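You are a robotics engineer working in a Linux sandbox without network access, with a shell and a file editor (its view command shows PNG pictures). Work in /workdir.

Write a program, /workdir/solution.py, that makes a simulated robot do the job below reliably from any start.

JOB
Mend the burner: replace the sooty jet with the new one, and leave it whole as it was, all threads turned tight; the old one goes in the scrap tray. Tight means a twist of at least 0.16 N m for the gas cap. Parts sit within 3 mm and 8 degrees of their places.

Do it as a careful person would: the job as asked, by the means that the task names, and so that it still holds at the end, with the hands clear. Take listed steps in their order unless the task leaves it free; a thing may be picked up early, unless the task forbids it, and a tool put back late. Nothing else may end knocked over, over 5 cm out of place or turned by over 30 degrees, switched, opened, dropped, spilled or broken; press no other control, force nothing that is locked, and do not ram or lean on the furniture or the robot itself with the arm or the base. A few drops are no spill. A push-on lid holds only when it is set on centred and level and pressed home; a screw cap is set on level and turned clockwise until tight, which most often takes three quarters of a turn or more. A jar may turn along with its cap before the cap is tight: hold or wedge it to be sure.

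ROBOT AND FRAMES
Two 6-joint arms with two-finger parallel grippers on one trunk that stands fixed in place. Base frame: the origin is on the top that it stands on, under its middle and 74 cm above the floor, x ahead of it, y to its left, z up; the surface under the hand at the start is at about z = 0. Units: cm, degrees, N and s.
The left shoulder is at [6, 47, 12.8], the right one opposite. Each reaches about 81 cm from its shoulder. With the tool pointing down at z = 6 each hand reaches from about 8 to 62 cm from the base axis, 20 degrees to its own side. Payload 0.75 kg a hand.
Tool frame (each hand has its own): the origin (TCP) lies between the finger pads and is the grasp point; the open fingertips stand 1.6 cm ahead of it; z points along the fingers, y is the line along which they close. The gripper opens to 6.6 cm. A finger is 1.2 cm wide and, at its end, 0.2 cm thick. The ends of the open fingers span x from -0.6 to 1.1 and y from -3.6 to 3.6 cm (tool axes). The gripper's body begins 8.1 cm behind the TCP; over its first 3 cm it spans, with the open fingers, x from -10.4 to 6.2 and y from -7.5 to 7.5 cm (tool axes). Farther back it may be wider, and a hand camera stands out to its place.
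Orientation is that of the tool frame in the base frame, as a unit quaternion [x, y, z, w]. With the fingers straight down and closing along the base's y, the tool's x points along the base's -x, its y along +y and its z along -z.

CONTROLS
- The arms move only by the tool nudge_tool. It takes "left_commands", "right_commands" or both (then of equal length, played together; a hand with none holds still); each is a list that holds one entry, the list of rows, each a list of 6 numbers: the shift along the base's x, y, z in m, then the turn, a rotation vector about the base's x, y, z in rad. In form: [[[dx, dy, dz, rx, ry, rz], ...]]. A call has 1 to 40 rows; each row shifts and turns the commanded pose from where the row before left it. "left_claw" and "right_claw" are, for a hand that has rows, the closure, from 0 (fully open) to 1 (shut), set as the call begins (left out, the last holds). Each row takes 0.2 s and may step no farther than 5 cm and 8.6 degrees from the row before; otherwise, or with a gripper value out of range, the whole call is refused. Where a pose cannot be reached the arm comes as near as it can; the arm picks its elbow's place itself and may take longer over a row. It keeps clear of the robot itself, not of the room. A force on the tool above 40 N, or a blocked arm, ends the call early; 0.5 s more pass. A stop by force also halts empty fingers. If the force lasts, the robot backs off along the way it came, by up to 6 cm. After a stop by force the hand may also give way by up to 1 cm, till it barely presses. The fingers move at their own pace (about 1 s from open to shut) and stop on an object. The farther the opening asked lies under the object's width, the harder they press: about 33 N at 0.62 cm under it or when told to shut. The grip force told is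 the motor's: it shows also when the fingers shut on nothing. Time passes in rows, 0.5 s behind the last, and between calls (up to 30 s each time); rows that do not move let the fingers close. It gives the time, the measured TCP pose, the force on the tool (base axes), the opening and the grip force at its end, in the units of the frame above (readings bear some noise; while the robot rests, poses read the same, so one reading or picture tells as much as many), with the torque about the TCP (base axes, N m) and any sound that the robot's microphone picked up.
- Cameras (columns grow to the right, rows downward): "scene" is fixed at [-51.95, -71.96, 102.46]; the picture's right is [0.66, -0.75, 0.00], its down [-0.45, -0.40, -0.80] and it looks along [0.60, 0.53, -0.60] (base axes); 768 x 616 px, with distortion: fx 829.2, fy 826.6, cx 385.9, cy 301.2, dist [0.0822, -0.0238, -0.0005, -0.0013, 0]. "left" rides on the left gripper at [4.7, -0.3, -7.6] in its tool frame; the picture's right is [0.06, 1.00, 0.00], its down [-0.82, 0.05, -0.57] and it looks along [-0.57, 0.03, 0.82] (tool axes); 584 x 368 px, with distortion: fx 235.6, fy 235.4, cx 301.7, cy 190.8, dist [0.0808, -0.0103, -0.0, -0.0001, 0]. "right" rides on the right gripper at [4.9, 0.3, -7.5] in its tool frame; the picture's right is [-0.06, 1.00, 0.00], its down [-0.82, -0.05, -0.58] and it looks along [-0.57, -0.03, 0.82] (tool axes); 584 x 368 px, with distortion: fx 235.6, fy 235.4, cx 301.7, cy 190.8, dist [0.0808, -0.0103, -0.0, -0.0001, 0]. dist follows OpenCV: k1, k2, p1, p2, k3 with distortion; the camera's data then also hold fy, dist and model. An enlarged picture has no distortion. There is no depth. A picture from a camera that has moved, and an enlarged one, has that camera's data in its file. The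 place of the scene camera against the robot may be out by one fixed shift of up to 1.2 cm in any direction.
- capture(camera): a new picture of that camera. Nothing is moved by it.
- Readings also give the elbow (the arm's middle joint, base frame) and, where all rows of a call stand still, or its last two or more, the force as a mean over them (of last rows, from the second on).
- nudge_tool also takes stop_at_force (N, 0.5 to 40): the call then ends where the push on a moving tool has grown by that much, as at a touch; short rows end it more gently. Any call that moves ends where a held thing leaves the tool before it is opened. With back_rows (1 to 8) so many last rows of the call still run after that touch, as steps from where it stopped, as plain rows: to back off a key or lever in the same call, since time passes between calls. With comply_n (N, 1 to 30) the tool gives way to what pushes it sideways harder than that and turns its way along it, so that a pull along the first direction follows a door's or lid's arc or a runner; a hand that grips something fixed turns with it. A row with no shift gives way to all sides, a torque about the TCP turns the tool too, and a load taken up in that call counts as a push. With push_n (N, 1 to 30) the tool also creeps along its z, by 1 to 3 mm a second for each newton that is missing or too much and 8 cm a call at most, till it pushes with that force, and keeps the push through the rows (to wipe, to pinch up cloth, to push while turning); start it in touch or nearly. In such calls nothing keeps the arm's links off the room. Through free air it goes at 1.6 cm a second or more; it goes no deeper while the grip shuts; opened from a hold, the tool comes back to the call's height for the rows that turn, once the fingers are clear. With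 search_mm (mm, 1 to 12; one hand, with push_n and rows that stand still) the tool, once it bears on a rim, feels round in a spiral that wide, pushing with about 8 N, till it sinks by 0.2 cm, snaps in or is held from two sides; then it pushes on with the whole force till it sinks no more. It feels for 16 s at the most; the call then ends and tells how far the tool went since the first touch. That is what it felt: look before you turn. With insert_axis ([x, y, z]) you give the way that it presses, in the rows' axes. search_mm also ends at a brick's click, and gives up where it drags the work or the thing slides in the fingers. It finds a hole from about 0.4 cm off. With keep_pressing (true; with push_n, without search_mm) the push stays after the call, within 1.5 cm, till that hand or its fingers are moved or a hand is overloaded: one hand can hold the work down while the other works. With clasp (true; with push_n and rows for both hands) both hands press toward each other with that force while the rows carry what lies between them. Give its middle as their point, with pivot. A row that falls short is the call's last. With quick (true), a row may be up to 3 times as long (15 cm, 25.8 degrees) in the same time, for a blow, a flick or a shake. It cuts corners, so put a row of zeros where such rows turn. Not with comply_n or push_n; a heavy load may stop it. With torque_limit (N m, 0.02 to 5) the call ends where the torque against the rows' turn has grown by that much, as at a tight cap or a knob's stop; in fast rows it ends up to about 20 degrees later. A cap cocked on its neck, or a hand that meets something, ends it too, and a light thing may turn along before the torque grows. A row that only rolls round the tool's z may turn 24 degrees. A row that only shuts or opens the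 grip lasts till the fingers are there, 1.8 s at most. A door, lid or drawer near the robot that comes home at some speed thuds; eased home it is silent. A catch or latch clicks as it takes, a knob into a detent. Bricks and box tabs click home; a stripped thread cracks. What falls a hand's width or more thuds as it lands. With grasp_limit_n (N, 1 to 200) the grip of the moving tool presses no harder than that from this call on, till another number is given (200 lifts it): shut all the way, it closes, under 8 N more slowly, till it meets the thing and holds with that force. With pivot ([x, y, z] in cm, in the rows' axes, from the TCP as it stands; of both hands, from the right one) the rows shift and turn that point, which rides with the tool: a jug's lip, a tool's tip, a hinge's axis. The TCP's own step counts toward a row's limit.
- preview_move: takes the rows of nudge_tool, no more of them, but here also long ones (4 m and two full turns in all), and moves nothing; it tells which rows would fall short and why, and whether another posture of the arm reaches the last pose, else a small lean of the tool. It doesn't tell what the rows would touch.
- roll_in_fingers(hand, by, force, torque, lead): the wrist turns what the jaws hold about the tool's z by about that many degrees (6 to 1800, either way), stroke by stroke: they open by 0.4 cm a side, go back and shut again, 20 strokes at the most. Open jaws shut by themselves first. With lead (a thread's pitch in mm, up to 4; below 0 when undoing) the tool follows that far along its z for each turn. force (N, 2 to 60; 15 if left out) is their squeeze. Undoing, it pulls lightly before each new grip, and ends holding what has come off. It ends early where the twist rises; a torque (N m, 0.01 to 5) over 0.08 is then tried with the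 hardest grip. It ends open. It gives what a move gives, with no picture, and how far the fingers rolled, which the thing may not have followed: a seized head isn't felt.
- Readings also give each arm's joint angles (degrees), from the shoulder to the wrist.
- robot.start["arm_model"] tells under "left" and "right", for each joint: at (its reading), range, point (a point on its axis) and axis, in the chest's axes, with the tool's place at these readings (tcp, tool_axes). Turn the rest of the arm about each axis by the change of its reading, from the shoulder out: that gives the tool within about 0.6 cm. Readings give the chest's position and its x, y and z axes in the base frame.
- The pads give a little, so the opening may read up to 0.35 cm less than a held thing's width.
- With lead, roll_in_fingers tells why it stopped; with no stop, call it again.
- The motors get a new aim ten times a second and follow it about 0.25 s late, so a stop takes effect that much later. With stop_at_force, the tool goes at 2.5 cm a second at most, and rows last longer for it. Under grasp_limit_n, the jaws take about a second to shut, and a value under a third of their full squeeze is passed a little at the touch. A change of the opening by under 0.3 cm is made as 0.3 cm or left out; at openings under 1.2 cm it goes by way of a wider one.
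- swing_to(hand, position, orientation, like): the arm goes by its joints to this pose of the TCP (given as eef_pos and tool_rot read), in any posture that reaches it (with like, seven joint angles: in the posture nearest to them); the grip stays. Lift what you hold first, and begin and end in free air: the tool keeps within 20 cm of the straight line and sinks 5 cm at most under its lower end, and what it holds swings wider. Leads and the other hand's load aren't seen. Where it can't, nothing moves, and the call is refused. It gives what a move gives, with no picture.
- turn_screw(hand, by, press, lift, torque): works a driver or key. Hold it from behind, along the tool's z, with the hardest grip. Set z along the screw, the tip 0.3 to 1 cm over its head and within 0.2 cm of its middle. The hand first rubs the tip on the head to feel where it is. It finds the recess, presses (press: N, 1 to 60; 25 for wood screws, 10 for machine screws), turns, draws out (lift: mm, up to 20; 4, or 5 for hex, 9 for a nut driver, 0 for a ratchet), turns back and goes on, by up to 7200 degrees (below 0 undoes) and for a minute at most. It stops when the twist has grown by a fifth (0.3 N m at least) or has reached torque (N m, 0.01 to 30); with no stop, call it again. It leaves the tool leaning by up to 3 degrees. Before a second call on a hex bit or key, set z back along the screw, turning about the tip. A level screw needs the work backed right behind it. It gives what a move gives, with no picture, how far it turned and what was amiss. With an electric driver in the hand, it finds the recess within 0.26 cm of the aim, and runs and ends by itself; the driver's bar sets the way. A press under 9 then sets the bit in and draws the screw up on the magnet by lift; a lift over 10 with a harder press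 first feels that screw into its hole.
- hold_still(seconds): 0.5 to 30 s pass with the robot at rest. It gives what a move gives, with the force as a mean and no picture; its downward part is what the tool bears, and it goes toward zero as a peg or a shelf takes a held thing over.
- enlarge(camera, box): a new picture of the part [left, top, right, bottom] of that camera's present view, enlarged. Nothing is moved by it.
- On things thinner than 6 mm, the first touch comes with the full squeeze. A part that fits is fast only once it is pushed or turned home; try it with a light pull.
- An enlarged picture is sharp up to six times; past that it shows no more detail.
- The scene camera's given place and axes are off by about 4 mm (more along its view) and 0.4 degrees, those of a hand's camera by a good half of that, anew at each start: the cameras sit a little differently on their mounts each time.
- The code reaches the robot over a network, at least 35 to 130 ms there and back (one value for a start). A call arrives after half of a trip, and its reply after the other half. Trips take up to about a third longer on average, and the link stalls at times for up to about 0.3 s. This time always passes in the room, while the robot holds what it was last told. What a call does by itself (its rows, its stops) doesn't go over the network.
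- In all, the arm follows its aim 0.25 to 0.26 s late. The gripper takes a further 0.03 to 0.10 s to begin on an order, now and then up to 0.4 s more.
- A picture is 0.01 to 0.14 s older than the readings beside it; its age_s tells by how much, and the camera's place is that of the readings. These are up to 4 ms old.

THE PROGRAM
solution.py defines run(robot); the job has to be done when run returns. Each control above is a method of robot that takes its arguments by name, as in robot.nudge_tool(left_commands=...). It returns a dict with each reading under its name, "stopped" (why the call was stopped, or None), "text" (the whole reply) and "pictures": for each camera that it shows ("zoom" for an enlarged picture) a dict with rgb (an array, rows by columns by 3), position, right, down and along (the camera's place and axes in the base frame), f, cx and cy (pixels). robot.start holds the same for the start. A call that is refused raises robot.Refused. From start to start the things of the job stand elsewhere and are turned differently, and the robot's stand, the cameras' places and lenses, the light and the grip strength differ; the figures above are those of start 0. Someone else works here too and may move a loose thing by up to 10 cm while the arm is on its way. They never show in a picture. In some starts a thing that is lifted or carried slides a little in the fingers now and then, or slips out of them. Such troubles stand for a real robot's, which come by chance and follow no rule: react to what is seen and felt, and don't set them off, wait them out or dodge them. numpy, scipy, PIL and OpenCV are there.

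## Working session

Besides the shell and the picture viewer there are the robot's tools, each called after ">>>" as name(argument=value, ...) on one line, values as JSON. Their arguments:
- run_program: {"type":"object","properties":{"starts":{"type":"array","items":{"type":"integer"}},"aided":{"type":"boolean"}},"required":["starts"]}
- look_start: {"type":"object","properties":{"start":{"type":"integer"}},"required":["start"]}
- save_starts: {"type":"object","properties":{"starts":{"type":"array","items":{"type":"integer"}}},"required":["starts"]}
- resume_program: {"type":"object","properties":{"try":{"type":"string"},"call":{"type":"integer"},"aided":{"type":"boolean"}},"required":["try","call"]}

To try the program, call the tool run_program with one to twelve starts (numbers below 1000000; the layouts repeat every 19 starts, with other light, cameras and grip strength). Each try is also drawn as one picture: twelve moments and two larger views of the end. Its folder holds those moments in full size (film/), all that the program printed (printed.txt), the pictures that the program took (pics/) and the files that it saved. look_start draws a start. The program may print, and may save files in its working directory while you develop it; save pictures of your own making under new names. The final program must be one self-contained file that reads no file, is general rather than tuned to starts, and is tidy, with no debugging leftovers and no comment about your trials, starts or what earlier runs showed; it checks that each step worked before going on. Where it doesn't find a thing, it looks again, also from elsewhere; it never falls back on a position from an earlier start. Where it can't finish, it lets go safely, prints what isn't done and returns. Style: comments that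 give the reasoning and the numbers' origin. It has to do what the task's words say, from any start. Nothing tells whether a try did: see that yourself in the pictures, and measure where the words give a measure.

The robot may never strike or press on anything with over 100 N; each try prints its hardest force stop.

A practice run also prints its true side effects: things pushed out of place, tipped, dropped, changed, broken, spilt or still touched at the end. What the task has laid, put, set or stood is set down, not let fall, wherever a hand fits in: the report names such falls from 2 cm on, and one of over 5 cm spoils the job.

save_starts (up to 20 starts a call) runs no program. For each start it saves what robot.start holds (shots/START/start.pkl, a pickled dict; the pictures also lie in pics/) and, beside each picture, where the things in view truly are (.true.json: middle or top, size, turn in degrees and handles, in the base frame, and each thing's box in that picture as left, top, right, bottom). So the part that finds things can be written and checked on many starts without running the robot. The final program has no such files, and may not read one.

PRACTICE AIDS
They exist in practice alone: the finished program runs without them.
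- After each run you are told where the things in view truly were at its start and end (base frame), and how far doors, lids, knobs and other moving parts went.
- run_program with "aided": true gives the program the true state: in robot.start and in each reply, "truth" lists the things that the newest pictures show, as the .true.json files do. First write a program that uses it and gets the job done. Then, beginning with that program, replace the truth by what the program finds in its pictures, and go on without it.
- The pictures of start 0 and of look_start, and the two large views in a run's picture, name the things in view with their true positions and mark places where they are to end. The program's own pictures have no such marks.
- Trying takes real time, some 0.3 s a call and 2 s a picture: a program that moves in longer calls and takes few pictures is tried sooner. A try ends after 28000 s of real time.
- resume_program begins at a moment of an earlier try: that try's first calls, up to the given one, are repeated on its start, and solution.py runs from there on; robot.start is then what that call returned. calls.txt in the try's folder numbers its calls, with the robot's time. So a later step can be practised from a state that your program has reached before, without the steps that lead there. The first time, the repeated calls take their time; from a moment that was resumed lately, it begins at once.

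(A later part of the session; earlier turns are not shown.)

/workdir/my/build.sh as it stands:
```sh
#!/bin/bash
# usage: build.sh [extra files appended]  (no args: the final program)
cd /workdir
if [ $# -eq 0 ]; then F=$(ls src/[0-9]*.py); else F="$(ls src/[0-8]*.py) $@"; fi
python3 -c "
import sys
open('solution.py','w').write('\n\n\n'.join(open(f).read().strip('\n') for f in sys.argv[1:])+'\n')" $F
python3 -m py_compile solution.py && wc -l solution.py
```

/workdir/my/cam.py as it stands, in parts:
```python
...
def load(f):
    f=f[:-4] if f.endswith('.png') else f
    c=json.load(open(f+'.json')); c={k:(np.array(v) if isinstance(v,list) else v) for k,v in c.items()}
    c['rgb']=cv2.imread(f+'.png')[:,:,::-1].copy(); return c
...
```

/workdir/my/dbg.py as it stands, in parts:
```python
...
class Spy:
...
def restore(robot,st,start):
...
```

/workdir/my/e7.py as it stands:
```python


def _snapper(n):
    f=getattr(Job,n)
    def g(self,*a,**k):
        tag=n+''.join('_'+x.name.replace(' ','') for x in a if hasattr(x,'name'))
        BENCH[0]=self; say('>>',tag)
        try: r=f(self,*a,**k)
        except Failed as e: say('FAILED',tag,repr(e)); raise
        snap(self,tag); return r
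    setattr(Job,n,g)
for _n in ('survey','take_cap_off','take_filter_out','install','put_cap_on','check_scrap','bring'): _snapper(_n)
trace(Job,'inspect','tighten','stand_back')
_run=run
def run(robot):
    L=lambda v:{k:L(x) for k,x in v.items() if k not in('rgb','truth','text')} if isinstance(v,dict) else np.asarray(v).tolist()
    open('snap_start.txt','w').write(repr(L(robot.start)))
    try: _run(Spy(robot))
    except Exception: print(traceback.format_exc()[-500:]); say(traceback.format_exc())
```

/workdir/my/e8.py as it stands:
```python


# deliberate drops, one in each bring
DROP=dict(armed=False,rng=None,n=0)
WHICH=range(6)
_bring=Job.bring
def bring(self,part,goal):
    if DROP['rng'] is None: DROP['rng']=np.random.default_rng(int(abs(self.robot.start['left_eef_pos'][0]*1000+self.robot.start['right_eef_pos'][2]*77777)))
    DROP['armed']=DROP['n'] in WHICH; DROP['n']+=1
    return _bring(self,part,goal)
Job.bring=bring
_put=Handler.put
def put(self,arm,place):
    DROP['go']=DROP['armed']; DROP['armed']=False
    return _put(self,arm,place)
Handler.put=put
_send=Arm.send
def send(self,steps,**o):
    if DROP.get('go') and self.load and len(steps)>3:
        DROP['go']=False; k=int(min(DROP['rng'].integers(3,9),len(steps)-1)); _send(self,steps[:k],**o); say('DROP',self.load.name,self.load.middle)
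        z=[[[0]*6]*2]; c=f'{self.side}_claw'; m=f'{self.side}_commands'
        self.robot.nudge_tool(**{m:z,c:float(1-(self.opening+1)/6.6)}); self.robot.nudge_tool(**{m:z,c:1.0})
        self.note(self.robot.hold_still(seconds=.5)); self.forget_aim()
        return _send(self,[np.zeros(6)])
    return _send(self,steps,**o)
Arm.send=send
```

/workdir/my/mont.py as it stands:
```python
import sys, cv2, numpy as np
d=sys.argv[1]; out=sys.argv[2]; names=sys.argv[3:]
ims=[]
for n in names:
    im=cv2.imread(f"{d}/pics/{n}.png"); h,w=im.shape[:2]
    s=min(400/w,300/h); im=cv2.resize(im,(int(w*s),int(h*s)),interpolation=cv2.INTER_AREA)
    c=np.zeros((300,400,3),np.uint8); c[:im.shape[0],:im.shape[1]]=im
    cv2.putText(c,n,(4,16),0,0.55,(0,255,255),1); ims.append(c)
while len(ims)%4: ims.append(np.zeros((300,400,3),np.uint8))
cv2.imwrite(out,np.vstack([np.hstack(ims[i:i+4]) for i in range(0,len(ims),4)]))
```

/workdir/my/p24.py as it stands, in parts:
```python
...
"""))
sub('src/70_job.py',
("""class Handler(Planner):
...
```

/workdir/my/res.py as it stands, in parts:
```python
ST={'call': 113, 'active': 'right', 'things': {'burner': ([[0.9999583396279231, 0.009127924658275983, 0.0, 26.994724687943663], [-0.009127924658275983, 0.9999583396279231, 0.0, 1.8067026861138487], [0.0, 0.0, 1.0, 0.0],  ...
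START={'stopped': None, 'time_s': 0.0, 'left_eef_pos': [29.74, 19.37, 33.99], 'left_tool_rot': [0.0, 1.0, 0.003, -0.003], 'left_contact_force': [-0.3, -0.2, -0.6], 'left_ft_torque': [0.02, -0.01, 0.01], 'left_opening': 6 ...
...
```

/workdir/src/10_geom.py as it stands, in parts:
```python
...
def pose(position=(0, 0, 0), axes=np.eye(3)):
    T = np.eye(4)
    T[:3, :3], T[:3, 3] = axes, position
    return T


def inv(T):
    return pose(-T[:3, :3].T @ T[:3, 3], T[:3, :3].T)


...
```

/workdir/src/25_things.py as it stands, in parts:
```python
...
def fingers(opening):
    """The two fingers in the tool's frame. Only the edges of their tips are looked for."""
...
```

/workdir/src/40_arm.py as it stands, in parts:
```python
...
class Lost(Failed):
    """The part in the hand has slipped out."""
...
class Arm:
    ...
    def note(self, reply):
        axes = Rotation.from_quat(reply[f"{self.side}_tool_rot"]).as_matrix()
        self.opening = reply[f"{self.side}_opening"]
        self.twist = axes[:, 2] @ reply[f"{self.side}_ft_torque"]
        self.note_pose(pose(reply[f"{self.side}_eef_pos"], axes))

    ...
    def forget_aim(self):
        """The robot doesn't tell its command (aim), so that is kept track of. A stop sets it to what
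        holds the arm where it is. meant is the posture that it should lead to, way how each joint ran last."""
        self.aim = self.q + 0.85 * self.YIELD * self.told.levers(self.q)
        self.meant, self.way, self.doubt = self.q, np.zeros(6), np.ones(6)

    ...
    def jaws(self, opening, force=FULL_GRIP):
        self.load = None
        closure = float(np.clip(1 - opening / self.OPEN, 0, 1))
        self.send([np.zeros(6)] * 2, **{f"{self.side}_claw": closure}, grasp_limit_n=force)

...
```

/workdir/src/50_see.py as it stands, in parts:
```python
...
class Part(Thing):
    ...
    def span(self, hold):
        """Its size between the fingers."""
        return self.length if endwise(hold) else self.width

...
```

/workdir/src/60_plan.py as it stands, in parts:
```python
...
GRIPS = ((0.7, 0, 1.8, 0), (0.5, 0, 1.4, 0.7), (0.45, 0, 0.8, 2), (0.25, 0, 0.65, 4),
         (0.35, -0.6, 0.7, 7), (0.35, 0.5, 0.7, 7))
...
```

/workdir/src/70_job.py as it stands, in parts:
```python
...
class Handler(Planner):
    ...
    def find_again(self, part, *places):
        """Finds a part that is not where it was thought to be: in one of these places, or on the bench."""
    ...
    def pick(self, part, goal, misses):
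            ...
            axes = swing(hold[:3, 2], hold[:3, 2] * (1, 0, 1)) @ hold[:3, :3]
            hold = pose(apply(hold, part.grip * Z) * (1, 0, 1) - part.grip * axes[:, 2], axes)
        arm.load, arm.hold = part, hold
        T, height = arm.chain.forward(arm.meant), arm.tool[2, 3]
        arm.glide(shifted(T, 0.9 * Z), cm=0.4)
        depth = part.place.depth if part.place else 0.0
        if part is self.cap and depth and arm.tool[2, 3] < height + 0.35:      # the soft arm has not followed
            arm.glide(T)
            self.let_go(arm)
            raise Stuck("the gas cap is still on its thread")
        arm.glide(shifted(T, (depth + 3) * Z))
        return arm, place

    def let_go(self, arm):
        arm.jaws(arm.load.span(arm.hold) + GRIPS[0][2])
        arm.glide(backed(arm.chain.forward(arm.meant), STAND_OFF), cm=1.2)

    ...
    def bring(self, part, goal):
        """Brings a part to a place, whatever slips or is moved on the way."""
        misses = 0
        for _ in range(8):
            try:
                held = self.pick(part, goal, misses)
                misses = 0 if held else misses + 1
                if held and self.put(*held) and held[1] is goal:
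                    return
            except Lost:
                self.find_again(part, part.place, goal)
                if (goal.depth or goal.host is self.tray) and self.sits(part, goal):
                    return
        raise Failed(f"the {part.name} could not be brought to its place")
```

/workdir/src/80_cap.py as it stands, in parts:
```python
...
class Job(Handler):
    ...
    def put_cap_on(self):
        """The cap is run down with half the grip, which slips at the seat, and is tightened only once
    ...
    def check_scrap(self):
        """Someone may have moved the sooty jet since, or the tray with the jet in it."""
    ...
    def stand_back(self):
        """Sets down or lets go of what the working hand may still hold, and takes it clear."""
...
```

```bash
cd /workdir; sed -n 185,235p runs/043_start74/log.txt | cut -c1-170 | grep -v "miss"; ls runs/043_start79/pics | grep png | tr '\n' ' ' | tail -c 900; sed -n 334,345p runs/043_start79/calls.txt
```

```text
 245.8 #121 > over_cap
 250.5 #122     nudge r 17  F [ 9. 18.  5.] Tz 0.03 op 5.22 
 251.7 #123     nudge r 2 {'right_claw': 0.0} F [ 9. 18.  6.] Tz -0.01 op 6.59 
 251.7 #124   fit31 BURNER sup 0.95 at [26.57 -8.22 13.92] moved [0.02 0.04 0.04] rot [ 0.1 -0.   0.1] z [-0. -0.  1.] 0.1s
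 254.9 #125     nudge r 12  F [1. 2. 6.] Tz -0.06 op 6.59 
 258.9 #126     nudge r 17  F [1. 2. 6.] Tz -0.09 op 6.59 
 262.9 #127     nudge r 17  F [0. 3. 6.] Tz -0.02 op 6.59 
 262.9 #127   home_in 0.08 [-0.09  0.11  0.04] [0.01 0.08 0.23] [ 0.03 -0.04 -0.07] rot [ 0.2 -0.  -0.1]
 264.5 #128     nudge r 2 {'right_claw': 1.0} F [-1. -4.  4.] Tz -0.03 op 3.14 
 268.3 #129     nudge r 16  F [-2. -1.  2.] Tz -0.03 op 3.14 
 269.5 #130     nudge r 2 {'right_claw': 0.21} F [-4. -7. -1.] Tz -0.06 op 5.22 
 271.7 #131     nudge r 8  F [-2. -4. -9.] Tz 0.06 op 5.22 
 271.7 #131 >> bring_gascap
 271.7 #131 > pick gas cap
 271.7 #131   grasp right slant -0 spread 1.80 lean 0 side 0 [62. 16. 79.  2. 83. -7.] 
 280.9 #132     nudge r 24  F [11. 18.  6.] Tz 0.02 op 5.22 
 281.9 #133     nudge r 2 {'right_claw': 0.24} F [ 3.  5. -4.] Tz -0.01 op 4.93 
 281.9 #134   fit32 BURNER sup 0.92 at [26.53 -8.23 13.92] moved [-0.02  0.03  0.04] rot [-0.  -0.1  0. ] z [-0.  0.  1.] 0.1s
 281.9 #135   fit33 CAP sup 0.99 at [26.55 -8.29 16.36] moved [ 0.01 -0.04  0.01] rot [-0.  -0.  -1.4] z [-0. -0.  1.] 0.2s
 285.7 #136     nudge r 13  F [-0.  2.  5.] Tz -0.03 op 4.93 
 290.1 #137     nudge r 19  F [2. 3. 6.] Tz -0.03 op 4.93 
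 290.1 #137   home_in 0.12 [-0.1  -0.14 -0.01] [-0.04 -0.06  0.11] rot [-0.1  0.1 -0. ]
 291.5 #138     nudge r 2 {'right_claw': 1.0} F [ 2.  5. 11.] Tz -0.0 op 3.14 
 293.7 #139     nudge r 8  F [-7. -8. -8.] Tz 0.0 op 3.14 
 296.1 #140     nudge r 9  F [ -8. -17. -11.] Tz 0.05 op 3.14 
 296.1 #140 > put right
 297.8 #141     nudge r 4  F [ 5. 13.  0.] Tz 0.03 op 3.14 
 297.8 #141 DROP gas cap [ 17.86 -11.08  19.17]
 299.0 #142     nudge r 2 {'right_claw': 0.37} F [ 4. 11.  0.] Tz 0.05 op 4.13  heard: thud
 300.6 #143     nudge r 2 {'right_claw': 1.0} F [ 4. 11.  0.] Tz 0.0 op 0.0 
 301.6 #144     hold_ r 0 {'seconds': 0.5} F [ 3. 10.  0.] Tz 0.04 op 0.0 
 302.4 #145     nudge r 1  F [ 3.  9. -0.] Tz -0.02 op 0.0 
 302.4 #145 > find_again gas cap
 302.4 #145 > seek gas cap
 304.6 #147     nudge r 6  F [ 3. 11.  5.] Tz 0.02 op 0.0 
 306.4 #148     nudge r 2 {'right_claw': 0.0} F [ 2. 11.  5.] Tz -0.01 op 6.56 
 308.8 #150     nudge r 8  F [ 8. 10.  5.] Tz 0.05 op 6.56 
 311.0 #152     nudge r 7  F [0. 1. 6.] Tz 0.01 op 6.56 
 311.0 #153   fit34 CAP sup 0.45 at [ 30.3  -28.38   1.31] moved [-0.5   1.62 -0.31] rot [  1.5  -1.6 -80.6] z [ 0.16 -0.99  0.  ] 1.2s
 313.9 #154     nudge r 4  F [-10.  -8.  -5.] Tz 0.06 op 6.56 
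 313.9 #155   fit35 CAP sup 0.80 at [ 30.03 -26.85   1.59] moved [-0.37 -0.45 -0.03] rot [ 0.4 -0.4 99.7] z [-0.17  0.99  0.01] 1.1s
 313.9 #155 > pick gas cap
ght.png 273_zoom.png 276_zoom.png 286_zoom.png 287_zoom.png 295_zoom.png 296_zoom.png 298_zoom.png 299_zoom.png 302_zoom.png 303_zoom.png 314_scene.png 317_right.png 319_zoom.png 322_zoom.png 329_zoom.png 334_zoom.png 337_zoom.png 340_zoom.png 348_zoom.png 349_zoom.png 350_zoom.png 355_zoom.png 356_zoom.png 357_zoom.png 359_zoom.png 360_zoom.png 361_zoom.png 366_zoom.png 367_scene.png 369_left.png 371_zoom.png 374_zoom.png 380_scene.png 383_left.png 385_left.png 388_right.png 390_right.png 392_right.png 394_right.png 396_right.png 399_left.png 401_left.png 403_left.png 405_left.png 407_scene.png 409_left.png 412_right.png 414_right.png 416_right.png 418_right.png 420_right.png 422_zoom.png 425_left.png 427_left.png 429_left.png 432_left.png 433_scene.png 435_left.png 438_right.png 440_right.png 442_right.png 444_right.png 446_right.png 449_left.png 451_left.png 453_left.png 455_left.png 334 639.6 s nudge_tool
335 642.2 s nudge_tool
336 644.2 s nudge_tool
337 645.6 s hold_still
338 645.7 s capture
339 648.3 s nudge_tool
340 650.7 s nudge_tool
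341 650.8 s capture
342 652.1 s nudge_tool
343 652.1 s capture
344 654.7 s nudge_tool
345 656.4 s nudge_tool
```

```bash
cd /workdir; python3 my/mont.py runs/043_start79 my/m79.png 374_zoom 380_scene 383_left 385_left; python3 - <<'E'
import cv2,numpy as np
a=cv2.imread('/workdir/runs/043_start79/pics/380_scene.png'); b=cv2.imread('/workdir/runs/043_start79/pics/383_left.png')
c=np.zeros((616,768+584,3),np.uint8); c[:a.shape[0],:a.shape[1]]=a; c[:368,768:]=b; cv2.imwrite('/workdir/my/m79.png',c)
E
```

```text
(no output)
```

View /workdir/my/m79.png

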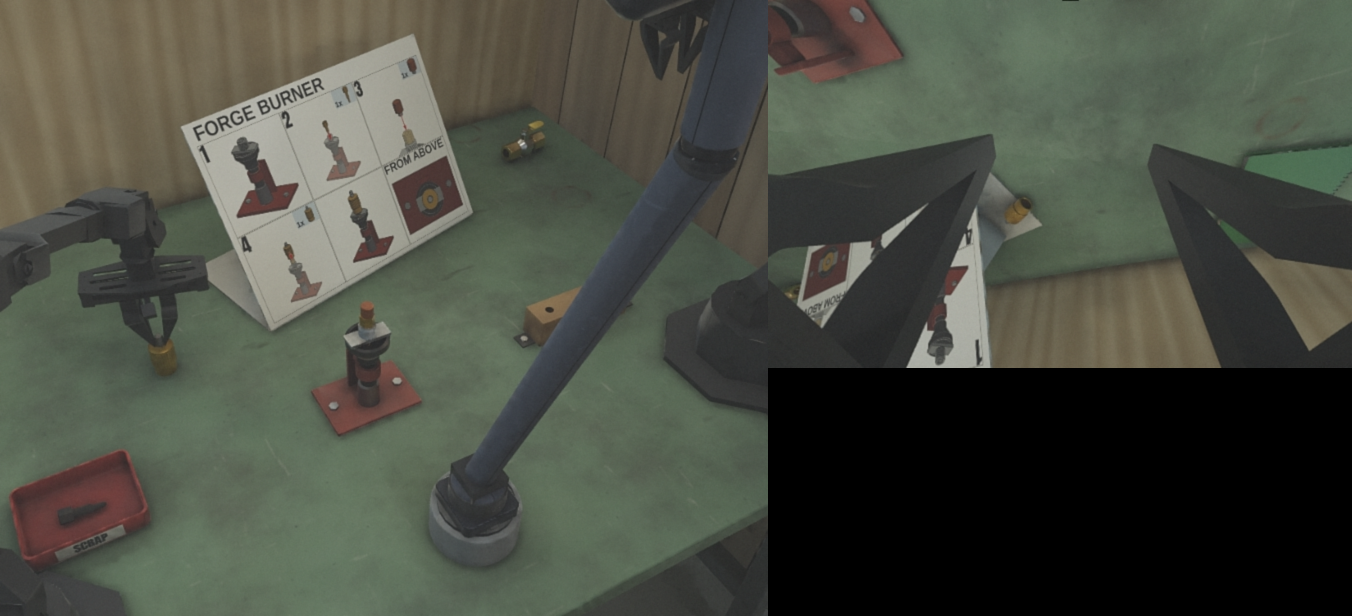

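```bash
cd /workdir; python3 - <<'E'
p='src/70_job.py'; s=open(p).read()
s=s.replace('''    def let_go(self, arm):
        arm.jaws(arm.load.span(arm.hold) + GRIPS[0][2])
''','''    def let_go(self, arm, part):
        arm.jaws(part.span(arm.hold) + GRIPS[0][2])
''')
assert s.count("self.let_go(arm)")==2
s=s.replace("self.let_go(arm)","self.let_go(arm, part)")
old='''            except Lost:
                self.find_again(part, part.place, goal)
'''
new='''            except Lost:
                # A falling part is quicker than the fingers. If they hold anything, it is the thinner top
                # of a part that has come to rest just below them, and they must open before they move.
                if self.active.opening > 0.3:
                    self.let_go(self.active, part)
                self.find_again(part, part.place, goal)
'''
assert old in s; s=s.replace(old,new); open(p,'w').write(s)
E
grep -n "let_go" src/*.py my/dbg.py my/e7.py my/e8.py; python3 my/mkresume.py runs/043_start79 install_gasfilter; cat > my/e11.py <<'E'

def run(robot):
    now=robot.start
    job=restore(Spy(robot),ST,START)
    for a in job.arms: a.note(now); a.forget_aim()
    arm=job.active=job.arms[0]; cap=job.cap
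    cap.pose=pose((41.24,22.5,3.0)); cap.place=None; arm.hold=inv(arm.tool)@cap.pose
    pick=job.pick
    def once(*a):
        del job.pick; raise Lost('x')
    job.pick=once
    try:
        job.put_cap_on(); job.check_scrap(); job.stand_back(); print('ok')
    except Exception: print(traceback.format_exc()[-400:])
E
my/build.sh my/dbg.py my/res.py my/e11.py
```

```text
src/70_job.py:133:            self.let_go(arm, part)
src/70_job.py:138:    def let_go(self, arm, part):
src/70_job.py:188:        self.let_go(arm, part)
src/70_job.py:211:                    self.let_go(self.active, part)
call 320
1873 solution.py
```

>>> resume_program(try="runs/043_start79", call=337)

```text
start 79: the program ran to its end; ended at 858 s after 112 calls; force stops 0; side effects: none; picture: runs/044_start79/film.png
truly, at the start (base frame, cm): new jet middle [16.7, -12.5, 0.6], turned 83.0 degrees; gas cap middle [22.0, 2.0, 15.8], turned -90.0 degrees; scrap tray top [22.0, 38.0, 0.4], turned -90.0 degrees; scrap tray middle [22.0, 38.0, 1.4], turned -90.0 degrees; ball valve lever middle [63.2, -52.0, 4.8], turned to 0.0 degrees (shut 90.0, open 0.0)
truly, at the end (base frame, cm): gas cap middle [22.0, 2.0, 15.8], turned 98.0 degrees; sooty jet middle [21.9, 37.9, 1.0], turned -90.0 degrees; scrap tray top [22.0, 38.0, 0.4], turned -90.0 degrees; scrap tray middle [22.0, 38.0, 1.4], turned -90.0 degrees; ball valve lever middle [63.2, -52.0, 4.8], turned to 0.0 degrees (shut 90.0, open 0.0)
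truly, parts that move: ball valve lever turns from 90 (shut) to 0 (open) degrees: 0 at the start, 0 to 0 on the way, 0 at the end
ok
```

```bash
cd /workdir; cat my/build.sh; my/build.sh; wc -l solution.py; awk 'length>120' solution.py | wc -l; md5sum solution.py; ls runs | tail -5; ls src; ls my/old
```

```text
#!/bin/bash
# usage: build.sh [extra files appended]  (no args: the final program)
cd /workdir
if [ $# -eq 0 ]; then F=$(ls src/[0-9]*.py); else F="$(ls src/[0-8]*.py) $@"; fi
python3 -c "
import sys
open('solution.py','w').write('\n\n\n'.join(open(f).read().strip('\n') for f in sys.argv[1:])+'\n')" $F
python3 -m py_compile solution.py && wc -l solution.py
1786 solution.py
1786 solution.py
0
85b6dfa3ca954584dff901bbfcdc3387  solution.py
043_start77
043_start78
043_start79
043_start80
044_start79
10_geom.py
20_fit.py
25_things.py
30_kin.py
40_arm.py
50_see.py
60_plan.py
70_job.py
80_cap.py
90_run.py
20_fit_v1.py
final_v1.py
src_ctx2
src_v2
src_v3
src_v4
src_v5
```

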